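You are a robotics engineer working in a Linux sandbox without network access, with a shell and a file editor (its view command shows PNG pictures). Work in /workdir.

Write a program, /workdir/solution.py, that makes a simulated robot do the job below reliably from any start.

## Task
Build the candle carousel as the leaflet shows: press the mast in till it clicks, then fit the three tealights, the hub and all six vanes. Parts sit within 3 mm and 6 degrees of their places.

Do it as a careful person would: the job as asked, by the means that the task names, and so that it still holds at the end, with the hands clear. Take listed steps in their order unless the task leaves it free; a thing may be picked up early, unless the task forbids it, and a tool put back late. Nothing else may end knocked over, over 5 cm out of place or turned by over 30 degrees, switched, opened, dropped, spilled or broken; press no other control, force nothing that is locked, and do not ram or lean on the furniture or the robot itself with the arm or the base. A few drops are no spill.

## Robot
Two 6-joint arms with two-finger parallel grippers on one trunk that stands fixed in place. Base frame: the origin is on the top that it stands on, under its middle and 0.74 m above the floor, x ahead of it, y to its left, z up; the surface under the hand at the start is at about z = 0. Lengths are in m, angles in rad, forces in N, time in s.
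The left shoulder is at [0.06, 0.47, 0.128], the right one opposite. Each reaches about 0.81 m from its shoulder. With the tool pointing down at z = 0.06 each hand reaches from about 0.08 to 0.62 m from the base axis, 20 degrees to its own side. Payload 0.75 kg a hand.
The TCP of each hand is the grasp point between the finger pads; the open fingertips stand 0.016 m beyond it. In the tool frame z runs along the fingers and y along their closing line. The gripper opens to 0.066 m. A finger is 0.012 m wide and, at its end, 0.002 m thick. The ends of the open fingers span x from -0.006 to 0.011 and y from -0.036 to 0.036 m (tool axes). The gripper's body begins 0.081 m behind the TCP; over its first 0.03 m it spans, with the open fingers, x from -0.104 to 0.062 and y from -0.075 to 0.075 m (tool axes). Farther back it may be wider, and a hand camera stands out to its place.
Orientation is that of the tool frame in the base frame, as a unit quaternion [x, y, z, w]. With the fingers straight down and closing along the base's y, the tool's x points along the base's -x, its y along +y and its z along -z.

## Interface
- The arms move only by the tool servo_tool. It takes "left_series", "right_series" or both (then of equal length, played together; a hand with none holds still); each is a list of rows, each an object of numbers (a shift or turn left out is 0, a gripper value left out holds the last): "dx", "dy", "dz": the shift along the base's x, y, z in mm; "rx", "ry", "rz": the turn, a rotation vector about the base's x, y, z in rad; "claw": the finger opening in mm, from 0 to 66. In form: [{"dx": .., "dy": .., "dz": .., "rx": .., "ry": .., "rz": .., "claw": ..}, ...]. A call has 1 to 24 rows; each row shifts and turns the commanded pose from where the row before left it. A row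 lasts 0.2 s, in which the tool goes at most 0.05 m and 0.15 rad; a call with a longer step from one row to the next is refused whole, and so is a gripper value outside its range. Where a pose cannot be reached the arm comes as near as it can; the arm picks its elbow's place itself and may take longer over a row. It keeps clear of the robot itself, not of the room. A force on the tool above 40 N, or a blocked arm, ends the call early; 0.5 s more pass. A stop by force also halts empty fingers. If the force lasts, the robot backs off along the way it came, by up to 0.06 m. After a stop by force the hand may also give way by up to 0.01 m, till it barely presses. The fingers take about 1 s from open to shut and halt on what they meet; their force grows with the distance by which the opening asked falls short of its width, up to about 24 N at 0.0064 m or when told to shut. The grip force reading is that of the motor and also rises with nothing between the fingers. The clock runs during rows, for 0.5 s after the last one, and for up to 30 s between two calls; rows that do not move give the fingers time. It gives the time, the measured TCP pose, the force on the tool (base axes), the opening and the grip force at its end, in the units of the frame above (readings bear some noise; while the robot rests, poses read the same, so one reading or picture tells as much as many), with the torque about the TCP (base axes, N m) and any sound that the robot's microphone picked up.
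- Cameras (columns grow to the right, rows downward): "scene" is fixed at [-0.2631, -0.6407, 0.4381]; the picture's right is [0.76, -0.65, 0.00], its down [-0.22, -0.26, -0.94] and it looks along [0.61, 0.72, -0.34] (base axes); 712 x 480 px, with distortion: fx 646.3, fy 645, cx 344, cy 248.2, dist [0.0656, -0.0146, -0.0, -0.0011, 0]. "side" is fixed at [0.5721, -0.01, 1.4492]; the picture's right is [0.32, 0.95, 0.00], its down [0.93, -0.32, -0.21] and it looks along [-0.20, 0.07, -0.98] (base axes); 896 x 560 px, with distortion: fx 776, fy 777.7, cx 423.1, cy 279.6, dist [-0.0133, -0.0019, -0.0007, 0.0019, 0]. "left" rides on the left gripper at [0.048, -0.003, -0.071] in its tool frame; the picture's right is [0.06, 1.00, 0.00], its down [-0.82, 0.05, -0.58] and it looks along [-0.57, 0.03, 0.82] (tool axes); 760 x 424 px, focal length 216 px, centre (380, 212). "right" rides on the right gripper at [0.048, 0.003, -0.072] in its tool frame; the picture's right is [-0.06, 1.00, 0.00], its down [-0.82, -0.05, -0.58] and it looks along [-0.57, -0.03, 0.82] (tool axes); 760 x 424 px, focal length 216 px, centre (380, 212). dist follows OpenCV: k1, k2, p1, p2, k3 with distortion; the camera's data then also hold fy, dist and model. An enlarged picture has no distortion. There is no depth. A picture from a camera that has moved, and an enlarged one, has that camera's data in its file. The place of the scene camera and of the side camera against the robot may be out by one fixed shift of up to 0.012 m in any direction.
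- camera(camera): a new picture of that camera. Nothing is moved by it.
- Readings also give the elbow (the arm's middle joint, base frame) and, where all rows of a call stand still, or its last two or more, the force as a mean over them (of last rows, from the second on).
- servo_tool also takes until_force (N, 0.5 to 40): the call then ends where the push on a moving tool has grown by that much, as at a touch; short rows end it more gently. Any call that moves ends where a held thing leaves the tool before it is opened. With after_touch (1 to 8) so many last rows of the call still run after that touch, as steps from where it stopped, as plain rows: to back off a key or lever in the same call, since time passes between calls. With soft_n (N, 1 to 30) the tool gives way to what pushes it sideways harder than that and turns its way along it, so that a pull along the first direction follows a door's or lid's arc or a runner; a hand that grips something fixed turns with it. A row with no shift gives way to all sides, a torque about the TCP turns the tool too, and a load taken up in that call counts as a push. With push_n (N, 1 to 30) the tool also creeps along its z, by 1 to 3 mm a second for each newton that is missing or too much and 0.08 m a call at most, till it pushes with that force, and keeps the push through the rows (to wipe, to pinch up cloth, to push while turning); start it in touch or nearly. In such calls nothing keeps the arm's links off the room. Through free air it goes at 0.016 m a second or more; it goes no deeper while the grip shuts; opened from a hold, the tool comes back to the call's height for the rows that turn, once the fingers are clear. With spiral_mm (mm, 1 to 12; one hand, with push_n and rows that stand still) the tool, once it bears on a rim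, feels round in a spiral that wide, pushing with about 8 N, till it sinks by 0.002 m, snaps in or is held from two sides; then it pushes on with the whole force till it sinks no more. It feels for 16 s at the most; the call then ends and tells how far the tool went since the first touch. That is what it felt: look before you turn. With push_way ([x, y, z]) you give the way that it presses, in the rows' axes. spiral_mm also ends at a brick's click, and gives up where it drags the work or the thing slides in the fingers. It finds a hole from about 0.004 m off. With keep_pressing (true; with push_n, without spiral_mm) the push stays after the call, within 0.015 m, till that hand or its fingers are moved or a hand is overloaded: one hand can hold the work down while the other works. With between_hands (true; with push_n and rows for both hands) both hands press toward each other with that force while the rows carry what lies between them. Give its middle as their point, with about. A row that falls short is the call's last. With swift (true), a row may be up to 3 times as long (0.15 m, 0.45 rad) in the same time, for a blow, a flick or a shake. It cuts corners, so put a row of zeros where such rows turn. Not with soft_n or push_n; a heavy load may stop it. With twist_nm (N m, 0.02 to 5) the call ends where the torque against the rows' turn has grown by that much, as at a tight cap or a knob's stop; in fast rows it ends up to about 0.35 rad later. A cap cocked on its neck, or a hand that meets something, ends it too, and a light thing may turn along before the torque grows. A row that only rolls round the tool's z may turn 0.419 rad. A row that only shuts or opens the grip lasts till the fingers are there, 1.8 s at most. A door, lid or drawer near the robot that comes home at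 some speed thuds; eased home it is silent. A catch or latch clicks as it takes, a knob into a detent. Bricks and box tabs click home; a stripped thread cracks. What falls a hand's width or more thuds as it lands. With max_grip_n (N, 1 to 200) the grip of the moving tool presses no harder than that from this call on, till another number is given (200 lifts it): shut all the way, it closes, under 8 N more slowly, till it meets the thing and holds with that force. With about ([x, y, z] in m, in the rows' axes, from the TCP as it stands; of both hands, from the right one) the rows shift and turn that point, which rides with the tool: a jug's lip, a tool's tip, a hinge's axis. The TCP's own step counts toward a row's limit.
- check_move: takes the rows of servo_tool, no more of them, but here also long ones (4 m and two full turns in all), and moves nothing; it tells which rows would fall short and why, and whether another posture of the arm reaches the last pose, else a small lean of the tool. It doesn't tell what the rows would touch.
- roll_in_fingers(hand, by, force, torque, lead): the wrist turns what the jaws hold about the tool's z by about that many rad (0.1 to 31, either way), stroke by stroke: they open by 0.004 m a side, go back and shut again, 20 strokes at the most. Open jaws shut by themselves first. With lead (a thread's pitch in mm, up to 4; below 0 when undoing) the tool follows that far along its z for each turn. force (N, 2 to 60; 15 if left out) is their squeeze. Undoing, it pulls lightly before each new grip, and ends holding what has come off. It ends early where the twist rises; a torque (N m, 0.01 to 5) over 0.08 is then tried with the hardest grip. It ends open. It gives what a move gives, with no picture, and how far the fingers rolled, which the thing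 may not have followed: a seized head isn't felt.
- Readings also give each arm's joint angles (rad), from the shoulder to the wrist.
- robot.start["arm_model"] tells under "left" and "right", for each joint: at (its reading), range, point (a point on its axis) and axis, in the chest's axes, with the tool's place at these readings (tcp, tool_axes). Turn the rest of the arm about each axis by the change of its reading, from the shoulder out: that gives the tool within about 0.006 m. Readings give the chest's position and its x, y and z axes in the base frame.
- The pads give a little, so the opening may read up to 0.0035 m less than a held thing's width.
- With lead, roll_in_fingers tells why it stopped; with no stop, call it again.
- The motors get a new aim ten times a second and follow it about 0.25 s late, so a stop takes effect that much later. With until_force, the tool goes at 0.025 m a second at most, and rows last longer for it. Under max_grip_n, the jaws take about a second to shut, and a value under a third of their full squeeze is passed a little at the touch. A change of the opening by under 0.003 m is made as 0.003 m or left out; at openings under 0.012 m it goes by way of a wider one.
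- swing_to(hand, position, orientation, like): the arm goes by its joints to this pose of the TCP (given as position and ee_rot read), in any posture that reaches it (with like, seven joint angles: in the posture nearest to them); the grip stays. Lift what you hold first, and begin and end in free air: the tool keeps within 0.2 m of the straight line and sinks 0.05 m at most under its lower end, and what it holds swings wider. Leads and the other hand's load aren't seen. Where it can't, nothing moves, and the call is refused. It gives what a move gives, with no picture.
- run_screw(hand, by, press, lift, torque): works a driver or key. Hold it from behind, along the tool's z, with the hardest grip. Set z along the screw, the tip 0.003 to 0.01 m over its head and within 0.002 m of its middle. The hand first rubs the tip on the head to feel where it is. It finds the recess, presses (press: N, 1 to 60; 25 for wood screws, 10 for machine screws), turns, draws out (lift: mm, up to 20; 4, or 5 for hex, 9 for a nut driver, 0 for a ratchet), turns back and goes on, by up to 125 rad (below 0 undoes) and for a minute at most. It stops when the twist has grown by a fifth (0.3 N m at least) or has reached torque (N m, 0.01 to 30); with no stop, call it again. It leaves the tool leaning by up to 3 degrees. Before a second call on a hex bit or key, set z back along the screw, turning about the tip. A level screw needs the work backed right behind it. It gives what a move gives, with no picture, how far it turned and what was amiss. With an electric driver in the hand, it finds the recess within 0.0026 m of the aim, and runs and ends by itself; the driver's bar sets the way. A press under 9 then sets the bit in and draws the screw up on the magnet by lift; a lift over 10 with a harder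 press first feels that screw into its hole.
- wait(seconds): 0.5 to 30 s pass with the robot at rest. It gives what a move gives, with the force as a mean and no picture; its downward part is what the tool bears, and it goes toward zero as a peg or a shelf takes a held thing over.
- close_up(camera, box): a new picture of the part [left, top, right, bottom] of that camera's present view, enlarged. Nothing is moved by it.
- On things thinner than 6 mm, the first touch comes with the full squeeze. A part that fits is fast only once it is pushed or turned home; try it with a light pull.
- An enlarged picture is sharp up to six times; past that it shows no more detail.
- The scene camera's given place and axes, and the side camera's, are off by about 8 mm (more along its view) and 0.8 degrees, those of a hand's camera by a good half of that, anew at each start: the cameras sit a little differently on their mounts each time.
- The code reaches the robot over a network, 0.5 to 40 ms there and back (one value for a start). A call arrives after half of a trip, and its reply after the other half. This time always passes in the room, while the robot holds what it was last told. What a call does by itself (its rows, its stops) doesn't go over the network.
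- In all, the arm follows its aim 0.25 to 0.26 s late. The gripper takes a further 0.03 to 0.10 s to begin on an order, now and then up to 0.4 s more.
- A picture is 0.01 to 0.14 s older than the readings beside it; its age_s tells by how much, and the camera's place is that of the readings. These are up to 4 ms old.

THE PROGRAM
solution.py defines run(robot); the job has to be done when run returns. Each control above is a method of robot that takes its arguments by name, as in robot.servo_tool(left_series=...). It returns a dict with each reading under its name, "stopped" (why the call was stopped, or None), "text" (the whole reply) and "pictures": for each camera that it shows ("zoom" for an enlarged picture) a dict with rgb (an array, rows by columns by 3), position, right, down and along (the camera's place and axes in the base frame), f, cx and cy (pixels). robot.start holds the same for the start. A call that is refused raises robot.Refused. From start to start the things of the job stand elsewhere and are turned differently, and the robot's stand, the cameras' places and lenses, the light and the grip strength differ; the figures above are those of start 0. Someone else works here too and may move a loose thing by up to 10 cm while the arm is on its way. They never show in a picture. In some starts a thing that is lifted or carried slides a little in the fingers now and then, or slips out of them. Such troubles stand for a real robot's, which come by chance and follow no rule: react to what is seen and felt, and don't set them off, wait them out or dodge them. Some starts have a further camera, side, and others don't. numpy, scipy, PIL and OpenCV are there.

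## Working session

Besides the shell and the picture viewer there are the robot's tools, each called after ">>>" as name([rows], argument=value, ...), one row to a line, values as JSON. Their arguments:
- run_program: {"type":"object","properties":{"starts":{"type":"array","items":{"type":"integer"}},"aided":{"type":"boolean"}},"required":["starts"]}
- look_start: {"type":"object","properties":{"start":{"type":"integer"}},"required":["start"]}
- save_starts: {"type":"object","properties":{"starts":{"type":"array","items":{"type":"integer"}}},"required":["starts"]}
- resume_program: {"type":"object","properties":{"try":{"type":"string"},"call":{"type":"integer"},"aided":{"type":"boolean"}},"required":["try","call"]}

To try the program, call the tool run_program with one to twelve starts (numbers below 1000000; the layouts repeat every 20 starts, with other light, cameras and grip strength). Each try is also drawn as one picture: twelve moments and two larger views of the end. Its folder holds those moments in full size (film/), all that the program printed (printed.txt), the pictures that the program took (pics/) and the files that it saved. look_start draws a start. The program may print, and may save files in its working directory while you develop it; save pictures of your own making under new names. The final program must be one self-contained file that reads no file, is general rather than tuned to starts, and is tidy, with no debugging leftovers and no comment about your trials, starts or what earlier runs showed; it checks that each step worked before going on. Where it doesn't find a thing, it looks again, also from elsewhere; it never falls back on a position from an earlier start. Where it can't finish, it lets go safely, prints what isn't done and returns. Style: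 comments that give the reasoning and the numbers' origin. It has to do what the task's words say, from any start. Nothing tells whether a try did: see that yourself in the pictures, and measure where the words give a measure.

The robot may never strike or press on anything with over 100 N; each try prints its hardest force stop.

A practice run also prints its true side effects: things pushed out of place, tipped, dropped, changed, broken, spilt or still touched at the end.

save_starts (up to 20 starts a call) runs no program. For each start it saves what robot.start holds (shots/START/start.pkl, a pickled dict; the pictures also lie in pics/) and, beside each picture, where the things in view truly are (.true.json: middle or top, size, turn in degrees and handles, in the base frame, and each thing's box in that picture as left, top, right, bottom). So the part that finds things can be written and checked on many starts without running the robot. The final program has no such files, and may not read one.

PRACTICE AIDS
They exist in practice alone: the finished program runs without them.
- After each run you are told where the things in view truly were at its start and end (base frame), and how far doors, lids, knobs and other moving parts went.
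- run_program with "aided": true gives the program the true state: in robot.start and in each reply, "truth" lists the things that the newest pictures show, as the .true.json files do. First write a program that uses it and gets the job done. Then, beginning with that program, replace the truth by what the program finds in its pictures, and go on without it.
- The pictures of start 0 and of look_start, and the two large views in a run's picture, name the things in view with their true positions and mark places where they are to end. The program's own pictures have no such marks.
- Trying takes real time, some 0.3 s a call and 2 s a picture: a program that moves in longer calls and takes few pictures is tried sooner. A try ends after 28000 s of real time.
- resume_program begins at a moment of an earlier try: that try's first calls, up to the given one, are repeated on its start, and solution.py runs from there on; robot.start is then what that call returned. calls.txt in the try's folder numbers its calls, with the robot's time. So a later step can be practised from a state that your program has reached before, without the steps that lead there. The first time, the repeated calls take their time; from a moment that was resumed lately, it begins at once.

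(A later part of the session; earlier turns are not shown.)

```bash
cd /workdir; cat src/g_finding.py src/h_cell.py
```

```text
# --------------------------------------------------------------------------
# Finding loose parts, however they lie
# --------------------------------------------------------------------------

# The colour that gives a part away, the middle of that colour on it, and the least vote that a real one gets.
LOOKS = {"vane": (PINK, apply(PETAL, [0.035, 0, 0]), 0.3), "hub": (WOOD, 0.012 * Z, 0.25),
         "mast": (WOOD, 0.06 * Z, 0.2), "tealight": (RED, 0.01 * Z, 0.2)}


def silhouettes(view, things, margin):
    """A mask of where some things show in a view, grown by `margin` pixels."""
    mask = np.zeros(view.size[::-1], np.uint8)
    for thing in things:
        for solid in thing.shape.opaque:
            pixels, depth = view.project(apply(thing.pose, solid.corners))
            if depth.min() > 0.003:
                outline = cv2.convexHull(np.clip(pixels, -2e4, 2e4).round().astype(np.int32))
                cv2.fillConvexPoly(mask, outline, 1)
    return cv2.dilate(mask, np.ones((2 * margin + 1,) * 2, np.uint8)).astype(np.float32)


class Votes:
    """For each small cube over the table: how much it looks pink, wooden or red from all sides.

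    A view votes +1 where it sees the colour and -1 where it sees the bare
    board or table through the cube, so only the parts themselves stay positive.
    """

    CELL = 0.0025
    CHANNEL = {PINK: 0, WOOD: 1, BRASS: 1, GREY: 1, RED: 2}

    def __init__(self, views, scene, known, low=(-0.42, -0.58), high=(0.2, 0.58, 0.065)):
        self.origin = np.r_[low, -2 * self.CELL]
        nx, ny, nz = self.size = np.ceil((high - self.origin) / self.CELL).astype(int)
        self.cubes = np.zeros((nz, ny, nx, 4), np.float32)
        for view in views:
            self.add(view, scene, known)
        self.cubes /= self.cubes[..., 3:] + 0.3     # a cube that few views show stays near 0
        # The fourth channel now takes the distance from what a part can rest on.
        points = np.stack(np.meshgrid(np.arange(nx), np.arange(ny), [0]), -1)[:, :, 0] * self.CELL + self.origin
        blocks = [(np.abs(points[..., :2] - s.centre[:2]) - np.ptp(s.corners, axis=0)[:2] / 2).max(-1)
                  for s in BLOCKS.solids]
        holes = [(np.abs(points[..., :2] - np.array(at) * MM)).max(-1) for at in HOLDERS + [STAND]]
        blocks = np.maximum(np.min(blocks, axis=0), 6 * MM - np.min(holes, axis=0))
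        for layer in self.cubes:
            layer[..., 3] = np.minimum(scene.floor_gap(points), np.maximum(blocks, points[..., 2] - HOLDER_TOP * MM))
            layer[leaflet_gap(points) < -0.01, :3] = 0      # the parts printed on it are none
            points[..., 2] += self.CELL
        for thing in known:
            (x, y, z), distance = self.around(thing, 5)
            self.cubes[z, y, x, 3] = np.minimum(self.cubes[z, y, x, 3], distance)

    def around(self, thing, margin):
        """The indices of the cubes in a box round a thing, and their distances from it."""
        corners = (apply(thing.pose, thing.shape.corners) - self.origin) / self.CELL
        low, high = np.maximum(corners.min(0) - margin, 0), np.minimum(corners.max(0) + margin + 1, self.size)
        index = np.stack(np.meshgrid(*map(np.arange, low.astype(int), high.astype(int))), -1).reshape(-1, 3)
        return index.T, thing.shape.distance(apply(inverse(thing.pose), index * self.CELL + self.origin))

    def add(self, view, scene, known):
        rays = view.rays(np.stack(np.meshgrid(*map(np.arange, view.size)), -1))
        # Near, steep views count most. Level ones not at all, which also drops what lies behind the camera.
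        weight = np.minimum(0.25 * np.maximum(-rays[..., 2], 0) / view.pose[2, 3], 1) ** 2 * (rays[..., 2] < -0.3)
        weight *= 1 - silhouettes(view, view.blockers, 2)
        unexplained = 1 - silhouettes(view, [scene.blocks] + known, 1)
        bare = np.maximum(view.mask(TEAL), view.mask(WHITE)) * (1 - silhouettes(view, [scene.base], 1))
        votes = [view.mask(colour) * unexplained - bare for colour in (PINK, WOOD, RED)]
        votes[0] += view.mask(PINK) * (1 - unexplained) * (1 - silhouettes(view, known, 1))
        votes = (np.dstack(votes + [np.full_like(bare, 255)]) * weight[..., None] / 255).astype(np.float32)
        lens = np.array([[view.f, 0, view.middle[0]], [0, view.f, view.middle[1]], [0, 0, 1]])
        to_pixels = lens @ inverse(view.pose)[:3] @ frame(self.CELL * np.eye(3), self.origin)
        for k, layer in enumerate(self.cubes):
            plane = np.c_[to_pixels[:, :2], to_pixels[:, 2:] @ [k, 1]]
            layer += cv2.warpPerspective(votes, plane, layer.shape[1::-1], flags=cv2.INTER_LINEAR | cv2.WARP_INVERSE_MAP)
        view.forget()

    def at(self, points):
        index = np.clip(np.rint((points - self.origin) / self.CELL).astype(int), 0, self.size - 1)
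        return self.cubes[index[..., 2], index[..., 1], index[..., 0]]

    def score(self, shape, poses):
        """Mean vote over a shape's skin, less what it sinks into its support or floats above it."""
        points, _, colours = shape.skin(6, True)
        channels = np.array([self.CHANNEL[c] for c in colours])
        shares = 1 / (np.bincount(channels)[channels] * len(set(channels)))
        cubes = self.at(points @ np.swapaxes(poses[:, :3, :3], 1, 2) + poses[:, None, :3, 3])
        gap = cubes[..., 3].min(1)
        return cubes[:, np.arange(len(points)), channels] @ shares - 0.04 * np.maximum(np.abs(gap) / MM - 2.5, 0)

    def peaks(self, colour, count):
        """The middles of the strongest patches of a colour."""
        positive = np.maximum(self.cubes[..., self.CHANNEL[colour]] - 0.15, 0) * (self.cubes[..., 3] > 0)
        plan, found = cv2.GaussianBlur(positive.sum(0), (0, 0), 3), []
        for _ in range(count):
            y, x = np.unravel_index(np.argmax(plan), plan.shape)
            if plan[y, x] < 0.05:
                break
            column = positive[:, max(y - 3, 0):y + 4, max(x - 3, 0):x + 4].sum((1, 2)) + 1e-6
            found.append(np.array([x, y, column @ np.arange(len(column)) / column.sum()]) * self.CELL + self.origin)
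            cv2.circle(plan, (int(x), int(y)), 11, 0, -1)
        return found

    def erase(self, thing):
        """Take back the votes that a found thing accounts for."""
        index, distance = self.around(thing, 3)
        x, y, z = index[:, distance < 3 * MM]
        self.cubes[z, y, x, :3] = np.minimum(self.cubes[z, y, x, :3], 0)

    def poses(self, shape, middle, peak, upright):
        """The best few, distinct poses of a shape whose coloured `middle` is near a peak."""
        rng = np.random.default_rng(0)
        count = 3000
        # Half the guesses lie any way at all, the others about level.
        any_way = np.arange(count)[:, None] % 2 * (not upright)
        lean = rng.normal(size=(count, 3)) * [0.15, 0.15, 0] + any_way * rng.uniform(-math.pi, math.pi, (count, 3)) * X
        spin = rng.uniform(-math.pi, math.pi, (2, count))
        R = about(2, spin[0]) @ Rotation.from_rotvec(lean).as_matrix() @ about(2, spin[1] * (shape is not VANE))
        places = peak + rng.normal(size=(count, 3)) * 4 * MM

        def scored(R, places):
            poses = np.tile(np.eye(4), (len(R), 1, 1))
            poses[:, :3, :3], poses[:, :3, 3] = R, places - R @ middle
            return poses, self.score(shape, poses) - upright * np.maximum(0.95 - R[:, 2, 2], 0) * 5

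        best = np.argsort(-scored(R, places)[1])[:40]
        for size, families in zip(np.geomspace(1, 0.15, 10), (40, 40, 30, 30, 20, 20, 14, 14, 14, 14)):
            best = np.repeat(best[:families], 24)
            steps = rng.normal(size=(len(best), 6)) * size * (np.arange(len(best)) % 24 > 0)[:, None]
            R = Rotation.from_rotvec(0.13 * steps[:, 3:]).as_matrix() @ R[best]
            places = places[best] + 2.5 * MM * steps[:, :3]
            poses, scores = scored(R, places)
            best = scores.reshape(-1, 24).argmax(1) + 24 * np.arange(families)
            best = best[np.argsort(-scores[best])]
        distinct = []
        for k in best[scores[best] > scores[best[0]] - 0.12]:
            if all(pose_change(shape, poses[k], other)[1] > 15 * DEG for other in distinct):
                distinct.append(poses[k])
        return distinct[:4], scores[best[0]]


def pose_change(shape, a, b):
    """How far a shape's middle moves, and how far it turns, leaving out turns that make no difference."""
    distance = np.linalg.norm(apply(a, shape.centre) - apply(b, shape.centre))
    if shape in (HUB, MAST):
        return distance, math.acos(np.clip(a[:3, 2] @ b[:3, 2], -1, 1))
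    return distance, apart(a, b)[1]


def settled(shape, pose):
    """A part stood on its flat foot where it is: on the board, on the table, or aslant on the board's edge."""
    middle = apply(pose, shape.centre)
    upright = frame(level(pose)[:3, :3], [*middle[:2], BOARD_TOP])
    beyond = np.abs(middle[:2]) - BOARD_HALF
    if beyond.max() < 0:
        return upright
    out = np.eye(3)[beyond.argmax()] * np.sign(middle)
    foot = shape.corners[shape.corners[:, 2] < 1.5 * MM] @ upright[:3, :3].T @ out + beyond.max()
    if foot.min() > 0:
        return shift(z=-BOARD_TOP) @ upright
    slope = math.atan2(BOARD_TOP, foot.max())
    edge = upright[:3, 3] - beyond.max() * out
    aslant = frame(rot(slope * np.cross(Z, out)), edge) @ shift(*-edge) @ upright
    return shift(*(middle - apply(aslant, shape.centre))[:2]) @ aslant


def best_views(views, thing, others, count):
    """The views that show most of a thing."""
    points = apply(thing.pose, thing.shape.outposts())

    def worth(view):
        pixels, depth = view.project(points)
        seen = view.inside(pixels, depth)
        return view.unhidden(points[seen], others).sum() * view.f / np.linalg.norm(points[0] - view.pose[:3, 3])

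    worths = np.array([worth(view) for view in views])
    return [views[k] for k in np.argsort(-worths)[:count] if worths[k] > 0.25 * worths.max()]


def best_fit(name, poses, upright, views, votes, others):
    """Of some rough poses, the one that fits the pictures' edges best: (fit, thing)."""
    shape, belief = SHAPES[name], prior(3 * MM, 0.15)
    if upright:
        # The votes can't tell where the hub's slots are, nor surely which bulge of a heart is its point.
        spins = (0, 15, 30, 45) if shape is HUB else (0, 120, 240)
        poses = [settled(shape, pose @ turn(Z, spin * DEG)) for pose in poses[:1 if shape is HUB else 3] for spin in spins]
        belief = prior([3 * MM, 3 * MM, 0.3 * MM], [0.01, 0.01, 0.15])
    ranked = []
    for pose in poses:
        thing = Thing(name, shape, pose)
        pairs = [(view, thing) for view in best_views(views, thing, others, 5)]
        fit = fit_edges(pairs, [thing], others, (4, 3, 2, 1.5), belief)
        thing.information = fit.information + belief
        ranked.append((fit.agreement + votes.score(shape, thing.pose[None])[0], fit, thing))
    log(name, np.array([r[0] for r in ranked]), "share %.2f" % max(ranked, key=lambda r: r[0])[1].share, thing.pose[:3, 3] / MM)
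    return max(ranked, key=lambda entry: entry[0])[1:]


def find_parts(views, scene, wanted, known, **region):
    """Things of the wanted {name: count} that the views show beside the known ones, and places worth a closer look."""
    votes, found = Votes(views, scene, known, **region), []
    # Tealights and the hub look much alike any way up; they are sought fallen only if none stands.
    for name, upright in (("tealight", True), ("vane", False), ("hub", True), ("mast", False), ("hub", False),
                          ("tealight", False)):
        shape, (colour, middle, least) = SHAPES[name], LOOKS[name]
        count = wanted.get(name, 0) - sum(thing.name == name for thing in found)
        peaks = votes.peaks(colour, 2 * count + 2) if count else []
        guesses = [(*votes.poses(shape, middle, peak, upright), peak) for peak in peaks]
        for _ in range(3 * len(guesses)):
            if not count or not guesses:
                break
            poses, score, peak = guesses.pop(np.argmax([guess[1] for guess in guesses]))
            if score < least:
                break
            # A part found meanwhile may have taken this guess's votes.
            if votes.score(shape, poses[0][None])[0] < score - 0.05:
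                guesses.append((*votes.poses(shape, middle, peak, upright), peak))
                continue
            fit, thing = best_fit(name, poses, upright, views, votes, scene.fixed + known + found)
            if fit.share > shape.least_share:
                found.append(thing)
                votes.erase(thing)
                count -= 1
    colours = {LOOKS[name][0] for name, count in wanted.items() if count > sum(thing.name == name for thing in found)}
    return found, [peak for colour in colours for peak in votes.peaks(colour, 2)]
# --------------------------------------------------------------------------
# Both arms in the scene: travelling, looking, and the opening survey
# --------------------------------------------------------------------------

# Tool poses for the right arm in the robot's frame (mirrored for the left): x, y, z (m), then its
# turn about the vertical and its leans about its own y and x (degrees). They were chosen so that
# every place in reach is seen from several sides, and every joint swings far enough to tell its
# offset from the others'. All keep the arm above the mast, and clear of the leaflet and the wall.
SURVEY = [(0.26, -0.20, 0.30, -10, -5, -5), (0.15, -0.11, 0.25, 20, -5, -20), (0.15, -0.09, 0.23, -30, 20, -25),
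          (0.42, -0.33, 0.25, -135, 35, 30), (0.18, -0.37, 0.22, -40, 10, -27), (0.22, -0.43, 0.18, 35, 0, -25),
          (0.37, -0.06, 0.23, 165, 35, -5), (0.44, -0.38, 0.23, 170, -5, 0)]
PARKED = (0.28, -0.42, 0.28, 0, 0, 0)


def board_agreement(view, poses, pixels, teal):
    """For stacked camera poses: how well teal pixels fall on the bare board, and the others off it."""
    rays = np.c_[(pixels - view.middle) / view.f, np.ones(len(pixels))] @ np.swapaxes(poses[:, :3, :3], 1, 2)
    eyes = poses[:, None, :3, 3]
    slope = rays[..., :2] / np.maximum(-rays[..., 2:], 0.05)
    on_board = -(np.abs(eyes[..., :2] + slope * (eyes[..., 2:] - BOARD_TOP)) - BOARD_HALF).max(-1)
    off_base = np.linalg.norm(eyes[..., :2] + slope * (eyes[..., 2:] - 0.02) - [-0.01, 0], axis=-1) - 0.088
    return np.clip(np.minimum(on_board, off_base) / 0.006, -1, 1) @ teal / len(pixels)


def search_camera(view, spread):
    """A rough camera pose from the board's outline alone, by a narrowing random search."""
    rng = np.random.default_rng(0)
    pixels = rng.integers(0, view.size, (2500, 2))
    pixels = pixels[view.mask(BLACK)[pixels[:, 1], pixels[:, 0]] < 100][:1200]
    teal = view.mask(TEAL)[pixels[:, 1], pixels[:, 0]] / 127.5 - 1
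    steps = rng.normal(size=(600, 6)) * spread
    for _ in range(9):
        poses = np.array([moved(view.pose, step) for step in steps])
        score = board_agreement(view, poses, pixels, teal) - 0.001 * ((steps / spread) ** 2).sum(1)
        best = steps[np.argsort(-score)[:25]]
        steps = np.vstack([best[:5], rng.multivariate_normal(best.mean(0), 1.5 * np.cov(best.T), 200)])
    return moved(view.pose, best[0])


class Cell:
    def __init__(self, robot):
        self.robot = robot
        self.arms = self.left, self.right = Arm(robot, "left"), Arm(robot, "right")
        self.left.other, self.right.other = self.right, self.left
        self.scene = Scene(self.arms)

    def posture(self, arm, x, y, z, spin, lean_y, lean_x):
        s = SIDE[arm.side]
        R = rot(s * spin * DEG * Z) @ DOWN @ rot(np.array([s * lean_x, lean_y, 0]) * DEG)
        return arm.angles(arm.calibration.base @ inverse(arm.shoulder) @ frame(R, (x, s * y, z)))

    def travel(self, arm, goal, opening=None, meeting=False):
        """Take the arm to these angles by a clear route; the other arm makes way unless they are to meet."""
        widest = max(arm.opening, opening or 0)
        # Leave room for the short moves that follow.
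        if not meeting and ball_gap(*arm_balls(arm, goal, widest), *arm_balls(arm.other, arm.other.q)) < 0.06:
            self.park(arm.other, make_way=False)
        way = self.scene.route(arm, goal, widest)
        if way is None and not meeting and self.scene.route(arm, goal, widest, other=False):
            self.park(arm.other, make_way=False)
            way = self.scene.route(arm, goal, widest)
        if way is None:
            raise Trouble("no clear route")
        self.drive(arm, way, opening)

    def drive(self, arm, way, opening=None):
        path = []
        for a, b in zip([arm.q] + way, way):
            # Each stretch eases out, so that the lagging arm cuts no corner and comes to rest evenly.
            rows = np.vstack([a, arm.rows_between(a, b, 1.0)])
            path += list(rows[1:-1]) + [b + 0.3 * (rows[-2] - b), b]
        arm.follow(np.array(path), opening)

    def park(self, arm, make_way=True):
        goal = self.posture(arm, *PARKED)
        if np.abs(goal - arm.q).max() > 0.05:
            if make_way:
                return self.travel(arm, goal)
            way = self.scene.route(arm, goal)
            if way is None:
                raise Trouble("the arms are in each other's way")
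            self.drive(arm, way)

    def look(self, arm, at=None, radius=0.0):
        """A picture from the hand's camera; given a ball (m), an enlarged one of just that."""
        pose = arm.pose @ arm.calibration.mount
        if at is None:
            picture = self.robot.camera(camera=arm.side)["pictures"][arm.side]
            arm.casts += filter(None, [colour_cast(picture["rgb"])])
        else:
            whole = self.robot.start["pictures"][arm.side]
            size = np.array(whole["rgb"].shape[1::-1])
            x, y, depth = apply(inverse(pose), at)
            depth = max(depth, 0.02)
            # Enlarged pictures gain detail up to six times.
            half = size / 2 * np.clip(2 * whole["f"] * radius / depth / size[1], 1 / 6, 1)
            middle = np.clip(whole["f"] * np.array([x, y]) / depth + [whole["cx"], whole["cy"]], half, size - half)
            box_px = np.r_[middle - half, middle + half].round().astype(int).tolist()
            picture = self.robot.close_up(camera=arm.side, box=box_px)["pictures"]["zoom"]
        view = View(picture, pose, np.median(arm.casts or [(0, 0)], axis=0))
        view.arm, view.read_angles = arm, arm.read_angles
        view.blockers = [Thing("fingers", fingers_shape(round(a.opening / MM)), a.pose) for a in self.arms]
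        view.blockers.append(Thing("gripper", GRIPPER, arm.other.pose))
        return view

    def viewpoint(self, arm, thing, back, lean=(0, 45), unlike=()):
        """Angles from which the hand's camera sees a thing well, from a direction unlike some others."""
        at = thing.middle
        R = np.array([rot(tip * DEG * heading(azimuth)) @ DOWN @ rot(spin * DEG * Z)
                      for tip in range(lean[0], lean[1] + 1, 15) for azimuth in range(0, 360, 30)
                      for spin in range(0, 360, 45)])
        tools = np.tile(np.eye(4), (len(R), 1, 1))
        tools[:, :3, :3], tools[:, :3, 3] = R, at - back * R[:, :, 2]
        q = arm.angles(tools, 1)
        usable = np.flatnonzero(~np.isnan(q).any(1))
        if not len(usable):
            return None
        usable = usable[self.scene.arm_gap(arm, q[usable], other=False) > ROUTE_MARGIN]
        q, eyes = q[usable], (tools[usable] @ arm.calibration.mount)[:, :3, 3]
        cost = awkwardness(q) + 0.03 * np.linalg.norm((q - arm.q) * ROWS_PER_RAD, axis=1)
        for eye in unlike:
            cost += 3 * (unit(eyes - at) @ unit(eye - at)).clip(0) ** 4
        points = apply(thing.pose, thing.shape.outposts())
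        others = [t for t in self.scene.things if t is not thing]
        best = np.argsort(cost)[:25]
        for k in best:
            cost[k] += 4 * (1 - unhidden(eyes[k], points, others).mean())
        return q[best[np.argmin(cost[best])]] if len(best) else None

    def localise(self, view, roughly):
        """Fit the camera to the board and what is fixed on it. Gives the fit."""
        fixed, things = self.scene.fixed, self.scene.things
        expected, tool = view.pose, view.blockers[self.arms.index(view.arm)]
        movers = [view, tool]
        if roughly:
            motion = search_camera(view, np.array([0.02, 0.02, 0.008, 0.06, 0.06, 0.06])) @ inverse(view.pose)
            view.pose, tool.pose = motion @ view.pose, motion @ tool.pose
            fit_edges([(view, t) for t in fixed[::2]], movers, things, (20, 12, 8), prior(0.02, 0.1), expected)
        return fit_edges([(view, t) for t in fixed], movers, things, (8, 5, 3, 2, 2, 1), prior(0.02, 0.1), expected)

    def calibrate_with(self, view):
        calibration = view.arm.calibration
        expected = view.pose
        fit = self.localise(view, len(calibration.sightings) < 3)
        if fit.share < 0.5 and len(calibration.sightings) >= 3:
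            self.repose(view)
            fit = self.localise(view, True)
        log(view.arm.side, "share %.2f" % fit.share, fit.count, np.array(apart(expected, view.pose)) / [MM, DEG])
        if fit.share >= 0.45 and fit.count > 100:
            calibration.sightings.append((view.read_angles, view.pose, fit.information))
            calibration.refit()
        else:
            self.repose(view)

    def repose(self, view):
        """Put a view where the present calibration says it was."""
        tool = view.arm.calibration.tool(view.read_angles)
        view.pose = tool @ view.arm.calibration.mount
        view.blockers[self.arms.index(view.arm)].pose = tool

    def find_board(self, views):
        """Move the world's origin from the robot to the board's middle, as the first pictures show it."""
        guesses = []
        for view in views:
            seen_from = view.pose
            view.pose = shift(-0.35) @ seen_from      # only the middle of the search: the board is within reach
            guesses.append(search_camera(view, np.array([0.08, 0.1, 0.008, 0.06, 0.06, 0.1]))[:2, 3] - seen_from[:2, 3])
        log("board", guesses)
        for arm in self.arms:
            arm.calibration.nominal_base = shift(*np.mean(guesses, axis=0)) @ arm.shoulder
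            arm.calibration.adopt(arm.calibration.errors)

    def sight_fingers(self, arm, views):
        """The board can't tell how the camera is turned about the tool's axis; the fingers in its picture do."""
        fingers = Thing("fingers", fingers_shape(round(arm.opening / MM)), np.eye(4))
        views = [copy.copy(view) for view in views]
        for view in views:
            view.pose, view.blockers = arm.calibration.mount, []
        fit = fit_edges([(view, fingers) for view in views], views, [], (4, 3, 2, 1, 0.5), prior(0.002, 0.02))
        log("fingers", fit.share, difference(arm.calibration.mount, views[0].pose) * 1e3, np.array(fit.doubt()) * 1e3)
        if fit.share > 0.4:
            arm.calibration.finger_sighting = views[0].pose, fit.information / len(views)
            arm.calibration.refit()

    def sweep(self, arm, postures):
        """Views from those of some postures that are free; each one also improves the calibration."""
        views = []
        for posture in postures:
            goal = self.posture(arm, *posture)
            if not np.isnan(goal).any() and self.scene.arm_gap(arm, goal[None], other=False)[0] > ROUTE_MARGIN:
                with contextlib.suppress(Trouble):
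                    self.travel(arm, goal)
                    views.append(self.look(arm))
                    self.calibrate_with(views[-1])
        return views

    def survey(self):
        """Look over the table with both hands' cameras, and calibrate the arms on the way. Gives the views."""
        views = []
        for arm in self.arms:
            arm.anchor()
            # Until the board is found, stay above the tallest thing on it, the mast.
            arm.go(frame(arm.pose[:3, :3], np.maximum(arm.pose[:3, 3], [0, -1, 0.24])), 0.04, opening=WIDE_OPEN)
            self.drive(arm, [self.posture(arm, *SURVEY[0])])
            views.append(self.look(arm))
        self.find_board(views)
        for view in views:
            self.repose(view)
            self.calibrate_with(view)
        for arm in self.arms:
            views += self.sweep(arm, SURVEY[1:])
            self.sight_fingers(arm, [view for view in views if view.arm is arm][:4])
        return views
```

```bash
cd /workdir; cat src/i_grasps.py
```

```text
# --------------------------------------------------------------------------
# Ways to hold each part, and which of them an arm can use where
# --------------------------------------------------------------------------

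HOVER = 0.045           # how far back from a grasp the hand stops to look
LIFT = 0.035            # takes a peg out of its hole and over the blocks beside it
OVER = 0.016            # how far over a seat's mouth a part is held for a look
SPARE_OPENINGS = (0.016, 0.011, 0.007)      # beyond a part's width: ample, and for tight places
LEAST_GAP = 1.5 * MM    # about twice the error of a corrected move
MEETING_TURNS = Rotation.from_euler("ZXY", list(itertools.product((-40, -20, 0, 20, 40), (-25, 0, 25), range(0, 360, 30))),
                                    degrees=True).as_matrix()


class Grasp:
    """`hold` is the tool's pose in the part's frame; `seats` tells if the part may be put in its place so."""

    def __init__(self, hold, width, cost=0.0, seats=True):
        self.hold, self.width, self.cost, self.seats = hold, width, cost, seats


def pinches(centre, closing, approach, width, depth, leans, cost=0.0, seats=True):
    """Grasps on one pair of faces (mm), leaning about the closing line, with the camera on either side.

    The fingertips go `depth` beyond the centre.
    """
    for lean in leans:
        z = rot(closing * lean * DEG) @ approach
        for y in (closing, -closing):
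            R = np.c_[np.cross(y, z), y, z]
            hold = frame(R, (np.array(centre) + depth * z) * MM - R @ TIP)
            yield Grasp(hold, width * MM, cost + 0.5 * (lean / 45) ** 2, seats)


def mast_grasps():
    for azimuth in range(0, 180, 20):
        for grasp in pinches((0, 0, 112), heading(azimuth), -Z, 12.5, 3, range(-90, 91, 15)):
            # The camera can't see the foot from straight above it.
            grasp.cost += 3 * (np.linalg.norm(apply(grasp.hold, [0.048, 0, -0.072])[:2]) < 0.035)
            yield grasp
        yield from pinches((0, 0, 60), heading(azimuth), -Z, 12.5, 3, (-120, -90, -60, 60, 90, 120), 1, False)


def hub_grasps():
    for azimuth in range(0, 180, 20):
        yield from pinches((0, 0, 24), heading(azimuth), -Z, 15, 3, range(-45, 46, 15))
        yield from pinches((0, 0, 5), heading(azimuth), Z, 56.2, 3, range(-60, 61, 30), 1, False)


def tealight_grasps():
    """Across the lobes, or from a straight flank to the lobe opposite."""
    for azimuth in (90, 135, 225):
        closing = heading(azimuth)
        extent = CUP @ closing[:2]
        lobe = CUP[np.argmax(extent)]
        along = lobe - closing[:2] * (lobe @ closing[:2] - (extent.max() + extent.min()) / 2)
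        yield from pinches((*along, CUP_HEIGHT - 4), closing, -Z, np.ptp(extent), 3, range(-50, 51, 10))
        # For one that has fallen over.
        yield from pinches((*along, 6), closing, Z, np.ptp(extent), 3, range(-100, 101, 25), 1, False)


def vane_grasps():
    for x in (2, 7, 12):
        yield from pinches((x, 0, 8), Y, -Z, SHANK_WIDTH, 3, range(-60, 61, 15), 0.02 * x)
    for x in (13, 27):
        yield from pinches((x, 0, 3), Y, Z, SHANK_WIDTH, 2, range(-45, 46, 15), 0.5, False)
    for side in (1, -1):
        yield from pinches((14, side * 1, SHANK_HEIGHT / 2), Z, -side * Y, SHANK_HEIGHT, 2, range(-45, 46, 15), 0.5, False)
        yield from pinches((0, side * 1, -8), X, -side * Y, 7, 2, range(-30, 31, 30), 1, False)
    # Across the shank's edges, for one that lies aslant.
    for roll in (-60, -35, -17, 17, 35, 60):
        closing = rot(roll * DEG * X) @ Z
        width = np.abs(closing) @ [0, SHANK_WIDTH, SHANK_HEIGHT]
        for side in (1, -1):
            yield from pinches((14, 0, SHANK_HEIGHT / 2), closing, side * np.cross(X, closing), width, 2.5,
                               range(-40, 41, 20), 1.2, False)
    for closing, width in ((X, 7), (Y, 5)):
        yield from pinches((0, 0, -9), closing, Z, width, 3, range(-60, 61, 20), 0.6, False)
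    # On the petal, 9 mm in from its edge, which leaves all of the shank free for the other hand.
    R = PETAL[:3, :3]
    for x, y, inward in ((40, 8, -90), (40, -8, 90), (54, 5, -130), (54, -5, 130), (57, 0, 180)):
        centre = apply(PETAL, np.array([x, y, 0]) * MM) / MM
        yield from pinches(centre, R @ Z, R @ heading(inward), 1.7, 1, range(-30, 31, 15), 0.2, False)


@functools.cache
def grasps_of(name):
    """Those of a part's grasps in which the closing fingers meet nothing but the two faces."""
    grasps = {"mast": mast_grasps, "hub": hub_grasps, "tealight": tealight_grasps, "vane": vane_grasps}[name]()
    return [g for g in grasps
            if gap_to_hand(inverse(g.hold), SHAPES[name], fingers_shape(round(g.width / MM + 3)), 0.01) > 0.5 * MM]


class Reach:
    """An arm at a part with a grasp: the tool's pose, the angles at the hover before it, and how far to open."""

    def __init__(self, arm, grasp, tool, hover, cost, seat=None):
        self.arm, self.grasp, self.tool, self.hover, self.cost, self.seat = arm, grasp, tool, hover, cost, seat
        self.opening = None


def awkwardness(q):
    """Grows toward a straight elbow or wrist, where the calibration and the control are at their worst."""
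    return 0.08 / (q[..., 2] - 0.4) + 0.08 / (np.abs(q[..., 4]) - 0.15) + 0.04 * q[..., 3] ** 2


def reaches(arm, grasps, pose, up, seat=None):
    """The grasps of a part at a pose that are in an arm's reach, also `up` higher and drawn back."""
    if not grasps:
        return []
    tools = pose @ np.array([g.hold for g in grasps])
    q = arm.angles(np.array([tools, tools @ shift(z=-HOVER), shift(z=up) @ tools]), 1)
    cost = awkwardness(q[0]) + np.where(np.abs(q - q[0]).max((0, 2)) < 0.8, 0, np.nan)
    cost += seat.cost if seat else 0
    return [Reach(arm, g, tools[k], q[1 if seat is None else 2, k], cost[k] + g.cost / 2, seat)
            for k, g in enumerate(grasps) if np.isfinite(cost[k])]


def cheapest(options, check, count, tries=150):
    """Check options from the cheapest on, till `count` have passed; the check may add to their cost."""
    passed = []
    for option in sorted(options, key=lambda o: o.cost)[:tries]:
        if len(passed) >= count and option.cost > passed[count - 1].cost:
            break
        if check(option):
            passed = sorted(passed + [option], key=lambda o: o.cost)
    return passed[:count]


class Seat:
    """Where a part is to go: a pose on a support, entered from `depth` above; the hub may first have to `spin`."""

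    def __init__(self, support, local, depth, cost=0.0, spin=0.0):
        self.support, self.local, self.depth, self.cost, self.spin = support, local, depth, cost, spin

    @property
    def pose(self):
        return self.support.pose @ turn(Z, self.spin) @ self.local


class Pair:
    """A pick and a placing; with a `meeting`, they are for different hands."""

    def __init__(self, pick, placing):
        self.pick, self.placing, self.meeting = pick, placing, None

    @property
    def cost(self):
        return self.pick.cost + self.placing.cost + (self.meeting[0].cost if self.meeting else 0)


def beside(grasp):
    """How far to open a hand that is close beside the other."""
    return min(max(grasp.width + 0.013, 0.016), WIDE_OPEN)


@functools.cache
def hands_apart(first, second):
    """Whether either of two hands can come and go while the other holds the same part."""
    for mine, theirs in ((first, second), (second, first)):
        fingers = fingers_shape(round(beside(mine) / MM))
        for back, shape in itertools.product((0, 0.012, 0.028), (fingers_shape(round(theirs.width / MM)), GRIPPER)):
            if gap_to_hand(inverse(mine.hold @ shift(z=-back)) @ theirs.hold, shape, fingers, 0.005) < 2.5 * LEAST_GAP:
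                return False
    return True


def about_mast(angle):
    return BASE_POSE @ turn(Z, angle) @ inverse(BASE_POSE)


class Planner:
    def __init__(self, scene):
        self.scene, self.arms = scene, scene.arms

    def has_room(self, reach, thing):
        """Whether the hand fits round the part and can come and go; chooses the opening."""
        arm, scene = reach.arm, self.scene
        # A part that is already held a little deeper than planned may drop the last bit into its seat.
        tool = shift(z=0.004 * (arm.held is thing)) @ reach.tool
        pose = tool @ inverse(reach.grasp.hold)
        others = [t for t in scene.standing() if t is not thing]
        if reach.seat and reach.seat.spin:
            others = [Thing(t.name, t.shape, about_mast(reach.seat.spin) @ t.pose) if t in scene.rotor() else t for t in others]
        best = -1
        for spare in SPARE_OPENINGS:
            opening = min(max(reach.grasp.width + spare, 0.014), WIDE_OPEN)
            gap = 1
            for back in (0, 0.012, 0.028):
                if gap > 0:
                    gap = min(gap, scene.hand_gap(tool @ shift(z=-back), opening,
                                                  others + [Thing(thing.name, thing.shape, pose)]))
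            if gap > best + 1 * MM:
                best, reach.opening = gap, opening
            if gap > 2 * LEAST_GAP:
                break
        if best < LEAST_GAP or scene.hand_gap(shift(z=0.02) @ reach.tool, reach.grasp.width, others) < LEAST_GAP:
            return False
        link_gap = scene.link_gap(arm, np.array([arm.angles(reach.tool, 1), reach.hover])).min()
        reach.cost += LEAST_GAP / best + max(0.05 - link_gap, 0) / 0.05
        return link_gap > 0.012

    def picks(self, arm, thing, grasps, count):
        return cheapest(self.ways_to_take(arm, thing, grasps), lambda reach: self.has_room(reach, thing), count)

    def ways_to_take(self, arm, thing, grasps):
        options = reaches(arm, grasps, thing.pose, LIFT)
        for reach in options:
            reach.cost += 2 * ((arm, reach.grasp) in thing.shunned)
        return options

    def placings(self, arm, thing, grasps, seats):
        """For each grasp that can, its best way to a seat."""
        options = [reach for seat in seats for reach in reaches(arm, grasps, seat.pose, seat.depth + OVER, seat)]
        return [best for grasp in grasps for best in
                cheapest([o for o in options if o.grasp is grasp], lambda reach: self.has_room(reach, thing), 1, 3)]

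    def direct(self, thing, seats, holding=None, check=lambda pair: True):
        """The best pick (or the grasp that a hand is `holding`) and placing in one grasp; None if there is none."""
        grasps, pairs = [g for g in grasps_of(thing.name) if g.seats], []
        for arm in [holding.arm] if holding else self.arms:
            picks = {reach.grasp: reach for reach in ([holding] if holding else self.ways_to_take(arm, thing, grasps))}
            pairs += [Pair(picks[placing.grasp], placing) for seat in seats
                      for placing in reaches(arm, list(picks), seat.pose, seat.depth + OVER, seat)]
        room, best, checks = {holding: True}, None, 0
        for pair in sorted(pairs, key=lambda p: p.cost):
            if best and pair.cost >= best.cost or checks > 150:
                break
            for reach in (pair.pick, pair.placing):
                if reach not in room:
                    room[reach], checks = self.has_room(reach, thing), checks + 0.25
                if not room[reach]:
                    break
            else:
                if not best or pair.cost < best.cost:
                    checks += 1
                    if check(pair) and (not best or pair.cost < best.cost):
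                        best = pair
        return best

    def spots(self, thing):
        """Free places on the board, in reach of both arms, to stand a part on."""
        others = cKDTree(np.vstack([apply(t.pose, t.shape.corners)[:, :2] for t in self.scene.standing() if t is not thing]))
        spots = []
        for x, y in itertools.product((-0.13, -0.1, -0.06), np.arange(-0.2, 0.21, 0.04)):
            free = min(others.query([x, y])[0], math.hypot(x - self.scene.base.pose[0, 3], y) - BASE_RADIUS * MM)
            if free > thing.shape.radius + 0.008:
                spots.append((abs(y) + 0.2 * max(0.05 - free, 0) / 0.05, x, y))
        return [Seat(self.scene.board, shift(x, y, BOARD_TOP) @ turn(Z, spin * DEG), 0.0, cost)
                for cost, x, y in sorted(spots)[:4] for spin in range(0, 360, 30)]

    def by_way_of_board(self, thing, seats, holding=None):
        """A pick, and a place to stand the part on from which another grasp can seat it."""
        onward = {}

        def leads_on(pair):
            spot = pair.placing.seat
            if spot not in onward and len(onward) < 16:
                pose, thing.pose = thing.pose, spot.pose
                onward[spot] = self.direct(thing, seats)
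                thing.pose = pose
            return onward.get(spot) is not None

        return self.direct(thing, self.spots(thing), holding, leads_on)

    def meeting(self, giver, given, taker, taken, thing):
        """Where two hands can hold a part at once, with these grasps: (giver's reach, taker's reach), or None."""
        scene = self.scene
        # The hands face each other across the robot, and neither points upward.
        z1, z2 = given.hold[:3, 2], taken.hold[:3, 2]
        across = unit(z1 - z2)
        down = unit(np.cross(across, np.cross(z1 + z2 + 0.01 * given.hold[:3, 0], across)))
        toward = SIDE[giver.side] * Y
        R = (MEETING_TURNS @ np.c_[toward, -Z, np.cross(toward, -Z)] @ np.c_[across, down, np.cross(across, down)].T)
        R = R[((R @ z1)[:, 2] < 0.2) & ((R @ z2)[:, 2] < 0.2)]
        middle = (giver.calibration.base[1, 3] + taker.calibration.base[1, 3]) / 2
        places = np.array(list(itertools.product((-0.17, -0.11, -0.03), middle + np.arange(-2, 3) * 0.11, (0.08, 0.13, 0.2, 0.27))))
        places = places[np.minimum(scene.cloud().query(places)[0], scene.room_gap(places)) > 0.05]
        poses = np.tile(np.eye(4), (len(places), len(R), 1, 1))
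        poses[..., :3, :3], poses[..., :3, 3] = R, places[:, None] - R @ thing.shape.centre
        poses = poses.reshape(-1, 4, 4)
        hands = (giver, given), (taker, taken)
        # Low is better: what slips from there stays near.
        cost = 4 * poses[:, 2, 3] + sum(awkwardness(arm.angles(poses @ grasp.hold, 1)) for arm, grasp in hands)
        order = np.argsort(cost)[:min(600, np.isfinite(cost).sum())]
        for batch in np.split(order, range(40, len(order), 40)):
            q = np.array([arm.angles(np.array([poses[batch] @ g.hold, poses[batch] @ g.hold @ shift(z=-HOVER)]), 1)
                          for arm, g in hands])
            free = np.abs(q[:, 0] - q[:, 1]).max((0, 2)) < 0.8
            for (arm, grasp), angles in zip(hands, q):
                if free.any():
                    free[free] = scene.arm_gap(arm, angles[:, free], beside(grasp), False, False).min(0) > ROUTE_MARGIN
            for k in np.flatnonzero(free):
                pose, points = poses[batch[k]], apply(poses[batch[k]], thing.shape.outposts())
                balls = [arm_balls(arm, q[i, 0, k], beside(grasp), False) for i, (arm, grasp) in enumerate(hands)]
                if (min(scene.room_gap(points).min(), scene.cloud().query(points)[0].min()) > ROUTE_MARGIN + 4 * MM
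                        and min(ball_gap(*(b[:LINK_BALLS] for b in balls[i]), *balls[1 - i]) for i in (0, 1)) > 0.01):
                    both = (Reach(giver, given, pose @ given.hold, q[0, 0, k], cost[batch[k]]),
                            Reach(taker, taken, pose @ taken.hold, q[1, 1, k], 0))
                    both[0].opening, both[1].opening = beside(given), beside(taken)
                    return both
        return None

    def from_hand_to_hand(self, thing, seats, holding=None, twice=False):
        """A pick for one hand (or the grasp it is `holding`), and a placing for the other, that can meet.

        A vane whose shank the first grasp blocks is passed `twice`: first to a pinch on its petal.
        """
        grasps, pairs = grasps_of(thing.name), []
        for giver in [holding.arm] if holding else self.arms:
            picks = [holding] if holding else self.picks(giver, thing, grasps, 14)
            placings = picks and self.placings(giver if twice else giver.other, thing, [g for g in grasps if g.seats], seats)
            if twice and placings:
                last = min(placings, key=lambda reach: reach.cost)
                placings = [Reach(giver.other, g, None, None, last.cost + g.cost, last.seat)
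                            for g in grasps if g.width < 3 * MM and hands_apart(g, last.grasp)]
            pairs += [Pair(pick, placing) for pick in picks for placing in placings]
        pairs = (p for p in sorted(pairs, key=lambda p: p.cost) if hands_apart(p.pick.grasp, p.placing.grasp))
        best = None
        for count, pair in enumerate(itertools.islice(pairs, 25)):
            if best and (count > 5 or pair.cost + 0.8 > best.cost):
                break
            pair.meeting = self.meeting(pair.pick.arm, pair.pick.grasp, pair.placing.arm, pair.placing.grasp, thing)
            if pair.meeting and (not best or pair.cost < best.cost):
                best = pair
        return best

    def plan(self, thing, seats, holding=None):
        """How to get a part nearer to its seat: in one grasp if possible, else in two."""
        pair = self.direct(thing, seats, holding) if not holding or holding.grasp.seats else None
        if not pair and thing.shape in (TEALIGHT, HUB) and (not holding or holding.grasp.seats):
            pair = self.by_way_of_board(thing, seats, holding)
        return (pair or self.from_hand_to_hand(thing, seats, holding)
                or (self.from_hand_to_hand(thing, seats, holding, True) if thing.shape is VANE else None))

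    def drag(self, arm, tool, angle):
        """Angles that carry a tool round the mast, as far toward `angle` as the arm can go and draw back from."""
        spins = np.linspace(0, angle, 2 + int(abs(angle) / 0.1))
        tools = np.array([about_mast(spin) @ tool for spin in spins])
        q = arm.angles(np.array([tools, tools @ shift(z=-HOVER)]), 1)
        steady = np.abs(np.diff(q, axis=1, prepend=q[:, :1])).max((0, 2)) < 0.3
        count = np.cumprod(steady).sum()
        if count:
            centres, radii = arm_balls(arm, q[:, :count])
            count = np.cumprod((self.scene.room_gap(centres) - radii).min((0, 2)) > 0.01).sum()
        return q[0, 1:count], spins[max(count - 1, 0)]

    def crank(self, arms, angle):
        """The best reach round a seated vane's shank for turning the hub by about `angle`: (reach, vane), or None."""
        options = []
        for arm, vane in itertools.product(arms, self.scene.seated("vane")):
            for reach in reaches(arm, [g for g in grasps_of("vane") if g.seats], vane.pose, 0):
                done = abs(self.drag(arm, reach.tool, angle)[1])
                reach.cost, reach.vane = reach.cost + 3 * (abs(angle) - done), vane
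                if done > min(abs(angle) / 2, 0.3):
                    options.append(reach)
        best = cheapest(options, lambda reach: self.has_room(reach, reach.vane), 1)
        return best[0] if best else None
```

```bash
cd /workdir; cat src/j_hands.py
```

```text
# --------------------------------------------------------------------------
# Picking up, handing over and putting in place, each checked by eye
# --------------------------------------------------------------------------

POSTURE_DOUBT = prior(np.array([1, 1, 0.7]) * MM, 0.5 * DEG)    # how far two postures of the calibrated arms disagree


class Lost(Trouble):
    """A part is not where it was believed to be."""

    def __init__(self, thing):
        super().__init__("the %s is not where it was" % thing.name)
        self.thing = thing


def loosened(information, by):
    """A belief after some more doubt has come in."""
    return np.linalg.inv(np.linalg.inv(information + prior(0.005, 0.15)) + np.linalg.inv(by))


def turned_belief(information, R):
    both = np.kron(np.eye(2), R)
    return both @ information @ both.T


def rotor_spin(view, rotor, held):
    """How far the rotor is turned from where it is believed to be, by where the petals' pink shows."""
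    points, _, colours = VANE.skin(6, True)
    spins = np.arange(0, 360, 2) * DEG
    petals = np.array([apply(rotor[0].pose @ turn(Z, spin) @ SLOTS[0], points[colours == PINK]) for spin in spins])
    pixels, depth = view.project(petals)
    seen = view.inside(pixels, depth)
    seen[seen] = view.unhidden(petals[seen], held)
    x, y = np.moveaxis(np.clip(pixels, 0, view.size - 1).astype(int), -1, 0)
    pink = ((view.mask(PINK)[y, x] / 255 - 0.4) * seen).mean(1)
    # Pink counts for a turn where a slot has a vane, and against it where it has none.
    filled = [round(yaw(vane.seat.local) / (60 * DEG)) % 6 for vane in rotor[1:]]
    score = sum(np.roll(pink, -30 * k) * (1 if k in filled else -0.5) for k in range(6))
    log("rotor", wrapped(spins[np.argmax(score)]) / DEG, score.max(), score[0])
    # A turn that explains the picture hardly better is no reason to give up the belief.
    return wrapped(spins[np.argmax(score + 0.15 * (np.abs(wrapped(spins)) < 20 * DEG))])


class Hands(Cell):
    def __init__(self, robot):
        super().__init__(robot)
        self.planner = Planner(self.scene)

    def close_look(self, arm, thing):
        return self.look(arm, thing.middle, thing.shape.radius + 0.008)

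    def refit(self, thing, views, belief, riders=()):
        """Fit a thing near where it is believed to be, then farther off; tells whether it is there."""
        movers, things = [thing, *riders], self.scene.things
        expected = [mover.pose for mover in movers]
        best = Fit(), expected, belief
        for reaches, belief in (((3, 2, 1.5, 1), belief), ((10, 7, 4, 2.5, 1.5, 1), loosened(belief, prior(0.006, 0.15)))):
            for mover, pose in zip(movers, expected):
                mover.pose = pose
            fit = fit_edges([(view, thing) for view in views], movers, things, reaches, belief)
            if fit.share > best[0].share + 0.1 * (best[0].share > thing.shape.least_share):
                best = fit, [mover.pose for mover in movers], belief
            if fit.share > 0.8:
                break
        fit, poses, belief = best
        found = fit.share > thing.shape.least_share and fit.count >= 25
        log("refit", thing.name, "share %.2f" % fit.share, fit.count, difference(expected[0], poses[0]) / [MM, MM, MM, DEG, DEG, DEG])
        for mover, pose in zip(movers, poses if found else expected):
            mover.pose = pose
        if found:
            thing.information = fit.information + belief
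        keep(self, "view", views, thing)
        return found

    def sight(self, arm, thing):
        return self.refit(thing, [self.close_look(arm, thing)], loosened(thing.information, POSTURE_DOUBT))

    def sight_held(self, arm, view=None):
        """Measure how the part lies in the fingers: they fix it across their faces, but it may slide between them."""
        thing = arm.held
        belief = turned_belief(prior(np.array([1, 0.5, 1]) * MM, np.array([2, 4, 2]) * DEG), arm.pose[:3, :3])
        if not self.refit(thing, [view or self.close_look(arm, thing)], belief):
            raise Lost(thing)
        arm.grip = inverse(arm.pose) @ thing.pose

    def sight_rotor(self, arm, view=None):
        """Measure the hub on its needle, which spins at a touch. Gives how far it has turned."""
        scene = self.scene
        scene.reseat()
        hub, *vanes = scene.rotor()
        before = yaw(hub.pose)
        view = view or self.close_look(arm, hub)
        belief = prior(1 * MM, np.array([1.5, 1.5, 6]) * DEG)
        if vanes:
            spin = rotor_spin(self.look(arm), scene.rotor(), [a.held for a in self.arms if a.held])
            spins = [0, spin] if abs(spin) < 10 * DEG else [spin]
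        else:
            spins = np.array([0, 15, -15, 30]) * DEG
        agreement = []
        for spin in spins:
            trial = [Thing(t.name, t.shape, about_mast(spin) @ t.pose) for t in scene.rotor()]
            others = [t for t in scene.things if t not in scene.rotor()]
            agreement.append(fit_edges([(view, trial[0])], trial, others + trial, (3, 2, 1.5), belief).agreement)
        scene.spin_rotor(spins[np.argmax(np.array(agreement) + 0.02 * (np.array(spins) == 0))])
        self.refit(hub, [view], belief, vanes)
        hub.seat.local = shift(*hub.seat.local[:3, 3]) @ turn(Z, yaw(hub.pose))
        return wrapped(yaw(hub.pose) - before)

    def await_rotor(self, arm):
        """Watch the hub till it has come to rest."""
        self.sight_rotor(arm)
        for _ in range(10):
            arm.call(self.robot.wait, seconds=1.0)
            if abs(self.sight_rotor(arm)) < 2 * DEG:
                break
        self.scene.reseat()

    def shut(self, arm, width):
        """Close the fingers; tells whether they have met something of this width."""
        arm.send(np.array([arm.command] * 2), 0.0)
        log("shut on", arm.opening / MM, "of", width / MM, arm.reply[arm.side + "_finger_force"])
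        # The pads give by up to 3.5 mm; a petal still shows as a fraction of a millimetre.
        return width - 0.0045 < arm.opening < width + 0.003

    def open(self, arm, opening):
        arm.held = None
        arm.send(np.array([arm.command] * 2), opening)

    def let_go(self, arm, opening):
        self.open(arm, opening)
        self.draw_back(arm)

    def draw_back(self, arm):
        arm.go(arm.pose @ shift(z=-0.012), 0.006, rest=0)
        arm.go(arm.pose @ shift(z=0.012 - HOVER), 0.02)

    def reach_in(self, reach, thing):
        """From the hover, bring the open fingers round a part. Tells whether they have got there."""
        arm, tool = reach.arm, thing.pose @ reach.grasp.hold
        arm.go(tool @ shift(z=-0.014), 0.02, within=1 * MM)
        arm.go(tool, 0.006, within=1.3 * MM)
        log("at grasp", (apply(arm.pose, TIP) - apply(tool, TIP)) / MM)
        return arm.miss(tool) < 3 * MM

    def take(self, reach, thing):
        arm = reach.arm
        if not (self.reach_in(reach, thing) and self.shut(arm, reach.grasp.width)):
            thing.shunned.add((arm, reach.grasp))
            self.let_go(arm, reach.opening)
            raise Trouble("the fingers missed the " + thing.name)
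        # The closing fingers draw the part to their middle.
        grip = inverse(arm.pose) @ thing.pose
        grip[1, 3] -= apply(grip @ reach.grasp.hold, TIP)[1]
        arm.held, arm.grip, arm.grasp = thing, grip, reach.grasp
        thing.pose = arm.pose @ grip

    def pick(self, reach, thing):
        arm, planned = reach.arm, thing.pose
        self.travel(arm, reach.hover, reach.opening)
        if not self.sight(arm, thing):
            raise Lost(thing)
        distance, angle = apart(planned @ reach.grasp.hold, thing.pose @ reach.grasp.hold)
        if distance > 0.005 or angle > 8 * DEG:
            raise Trouble("the %s has shifted" % thing.name)
        self.take(reach, thing)
        arm.go(shift(z=0.004) @ arm.pose, 0.004, rest=0)
        arm.go(shift(z=LIFT - 0.004) @ arm.pose, 0.012)
        self.sight_held(arm)

    def hand_over(self, giving, taking):
        giver, taker, thing = giving.arm, taking.arm, giving.arm.held
        self.travel(giver, giving.hover)
        self.travel(taker, taking.hover, taking.opening, meeting=True)
        if not self.sight(taker, thing):
            raise Lost(thing)
        giver.grip = inverse(giver.pose) @ thing.pose
        self.take(taking, thing)
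        self.let_go(giver, giving.opening)
        self.sight_held(taker)

    def aim(self, arm, seat):
        """One picture of the held part and its seat: what is off in the calibration then cancels."""
        scene, thing, over = self.scene, arm.held, arm.pose
        scene.reseat()
        if thing.shape is HUB and seat.support.shape is MAST:
            # The hub hides the needle below it, so draw it aside, away from the camera.
            with contextlib.suppress(Trouble):
                arm.go(shift(*-0.042 * unit(over[:3, 0] * [1, 1, 0]) + 0.005 * Z) @ over, 0.02)
        view = self.look(arm, (apply(seat.pose, thing.shape.entry) + thing.middle) / 2, 0.065)
        self.sight_held(arm, view)
        if seat.support.shape is HUB:
            if abs(self.sight_rotor(arm, view)) > 10 * DEG:
                raise Trouble("the hub has turned")
        elif seat.support is not scene.board:
            # Where it is too much hidden, its known place is good to a millimetre as well.
            self.refit(seat.support, [view], prior(np.array([1, 1, 0.5]) * MM, 0.2 * DEG))

    def lower(self, arm, seat, height, step, within=None):
        """Take the held part to this height over its seat. Gives how far above that it has stayed."""
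        point = apply(arm.grip, arm.held.shape.entry)
        goal = shift(z=height) @ seat.pose @ inverse(arm.grip)
        arm.go(goal, step, within, point)
        miss = apply(arm.pose, point) - apply(goal, point)
        log("lowered to", height / MM, miss / MM, difference(goal, arm.pose)[3:] / DEG, arm.reply[arm.side + "_contact_force"])
        return miss[2]

    def enter(self, arm, seat):
        """Get the held part a little way into its seat; if it stays on the rim, look and aim again."""
        for _ in range(4):
            self.aim(arm, seat)
            if np.linalg.norm((arm.held.pose - seat.pose)[:2, 3]) > 0.01:
                self.lower(arm, seat, seat.depth + OVER, 0.02)
            self.lower(arm, seat, seat.depth + 0.003, 0.008, 0.9 * MM)
            # The arm gives about 1 mm per newton, so a part on the rim is pressed with some 6 N only.
            if self.lower(arm, seat, max(seat.depth - 0.007, -0.001), 0.003) < 0.004:
                return
            self.lower(arm, seat, seat.depth + 0.01, 0.006)
        raise Trouble("the %s doesn't go in" % arm.held.name)

    def press_home(self, arm):
        """Push the mast down till its catch is heard; such a push fit takes 30 N at the most."""
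        for force in (18, 24, 30):
            if not arm.snapped:
                arm.call(self.robot.servo_tool, **{arm.side + "_series": [{}] * 7}, push_n=force, push_way=[0, 0, -1])
        arm.anchor()

    def place(self, reach):
        """Put the held part in its seat and open the fingers."""
        arm, seat, thing = reach.arm, reach.seat, reach.arm.held
        self.travel(arm, reach.hover)
        arm.snapped = False
        self.enter(arm, seat)
        if seat.depth > 0.007:
            self.lower(arm, seat, -0.001, 0.003)
        if thing.shape is MAST:
            self.press_home(arm)
        self.open(arm, reach.opening)
        thing.pose, thing.shunned = seat.pose, set()

    def second_look(self, arm, thing, views):
        """Add a close view of a thing from another side."""
        for arm in (arm, arm.other):
            goal = self.viewpoint(arm, thing, 0.07, unlike=[view.pose[:3, 3] for view in views])
            if goal is not None and not arm.held:
                self.travel(arm, goal)
                return views.append(self.close_look(arm, thing))

    def sits(self, arm, thing, seat):
        """Whether a part is in its place, well within the 3 mm and 6 degrees allowed. Raises Lost if it is gone."""
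        views = [self.close_look(arm, thing)]
        for again in (False, True):
            if again:
                self.second_look(arm, thing, views)
            thing.pose = seat.pose
            found = self.refit(thing, views, prior(1.5 * MM, 2 * DEG))
            distance, angle = pose_change(thing.shape, seat.pose, thing.pose)
            log("sits", thing.name, found, distance / MM, angle / DEG)
            if found and distance < 2.7 * MM and angle < 5 * DEG:
                return True
        if not found:
            raise Lost(thing)
        return False

    def drag_rotor(self, arm, angle):
        """With the open fingers round a seated vane, turn the hub. Caged so, it neither jams nor runs on."""
        path, done = self.planner.drag(arm, arm.pose, angle)
        log("drag", angle / DEG, done / DEG)
        if len(path):
            for q in path[[len(path) // 2, -1]]:
                if ball_gap(*arm_balls(arm, q), *arm_balls(arm.other, arm.other.q)) < 0.06:
                    self.park(arm.other, make_way=False)
            arm.follow(path, rest=2)
            self.scene.spin_rotor(done)

    def turn_rotor(self, arms, angle):
        reach = self.planner.crank(arms, angle)
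        if not reach:
            raise Trouble("the hub can't be turned")
        arm = reach.arm
        if arm.other.held:
            self.park(arm.other)
        self.travel(arm, reach.hover, reach.opening)
        if abs(self.sight_rotor(arm)) > 10 * DEG:
            raise Trouble("the hub has turned")
        if self.reach_in(reach, reach.vane):
            self.drag_rotor(arm, angle)
        self.draw_back(arm)
        self.await_rotor(arm)
```

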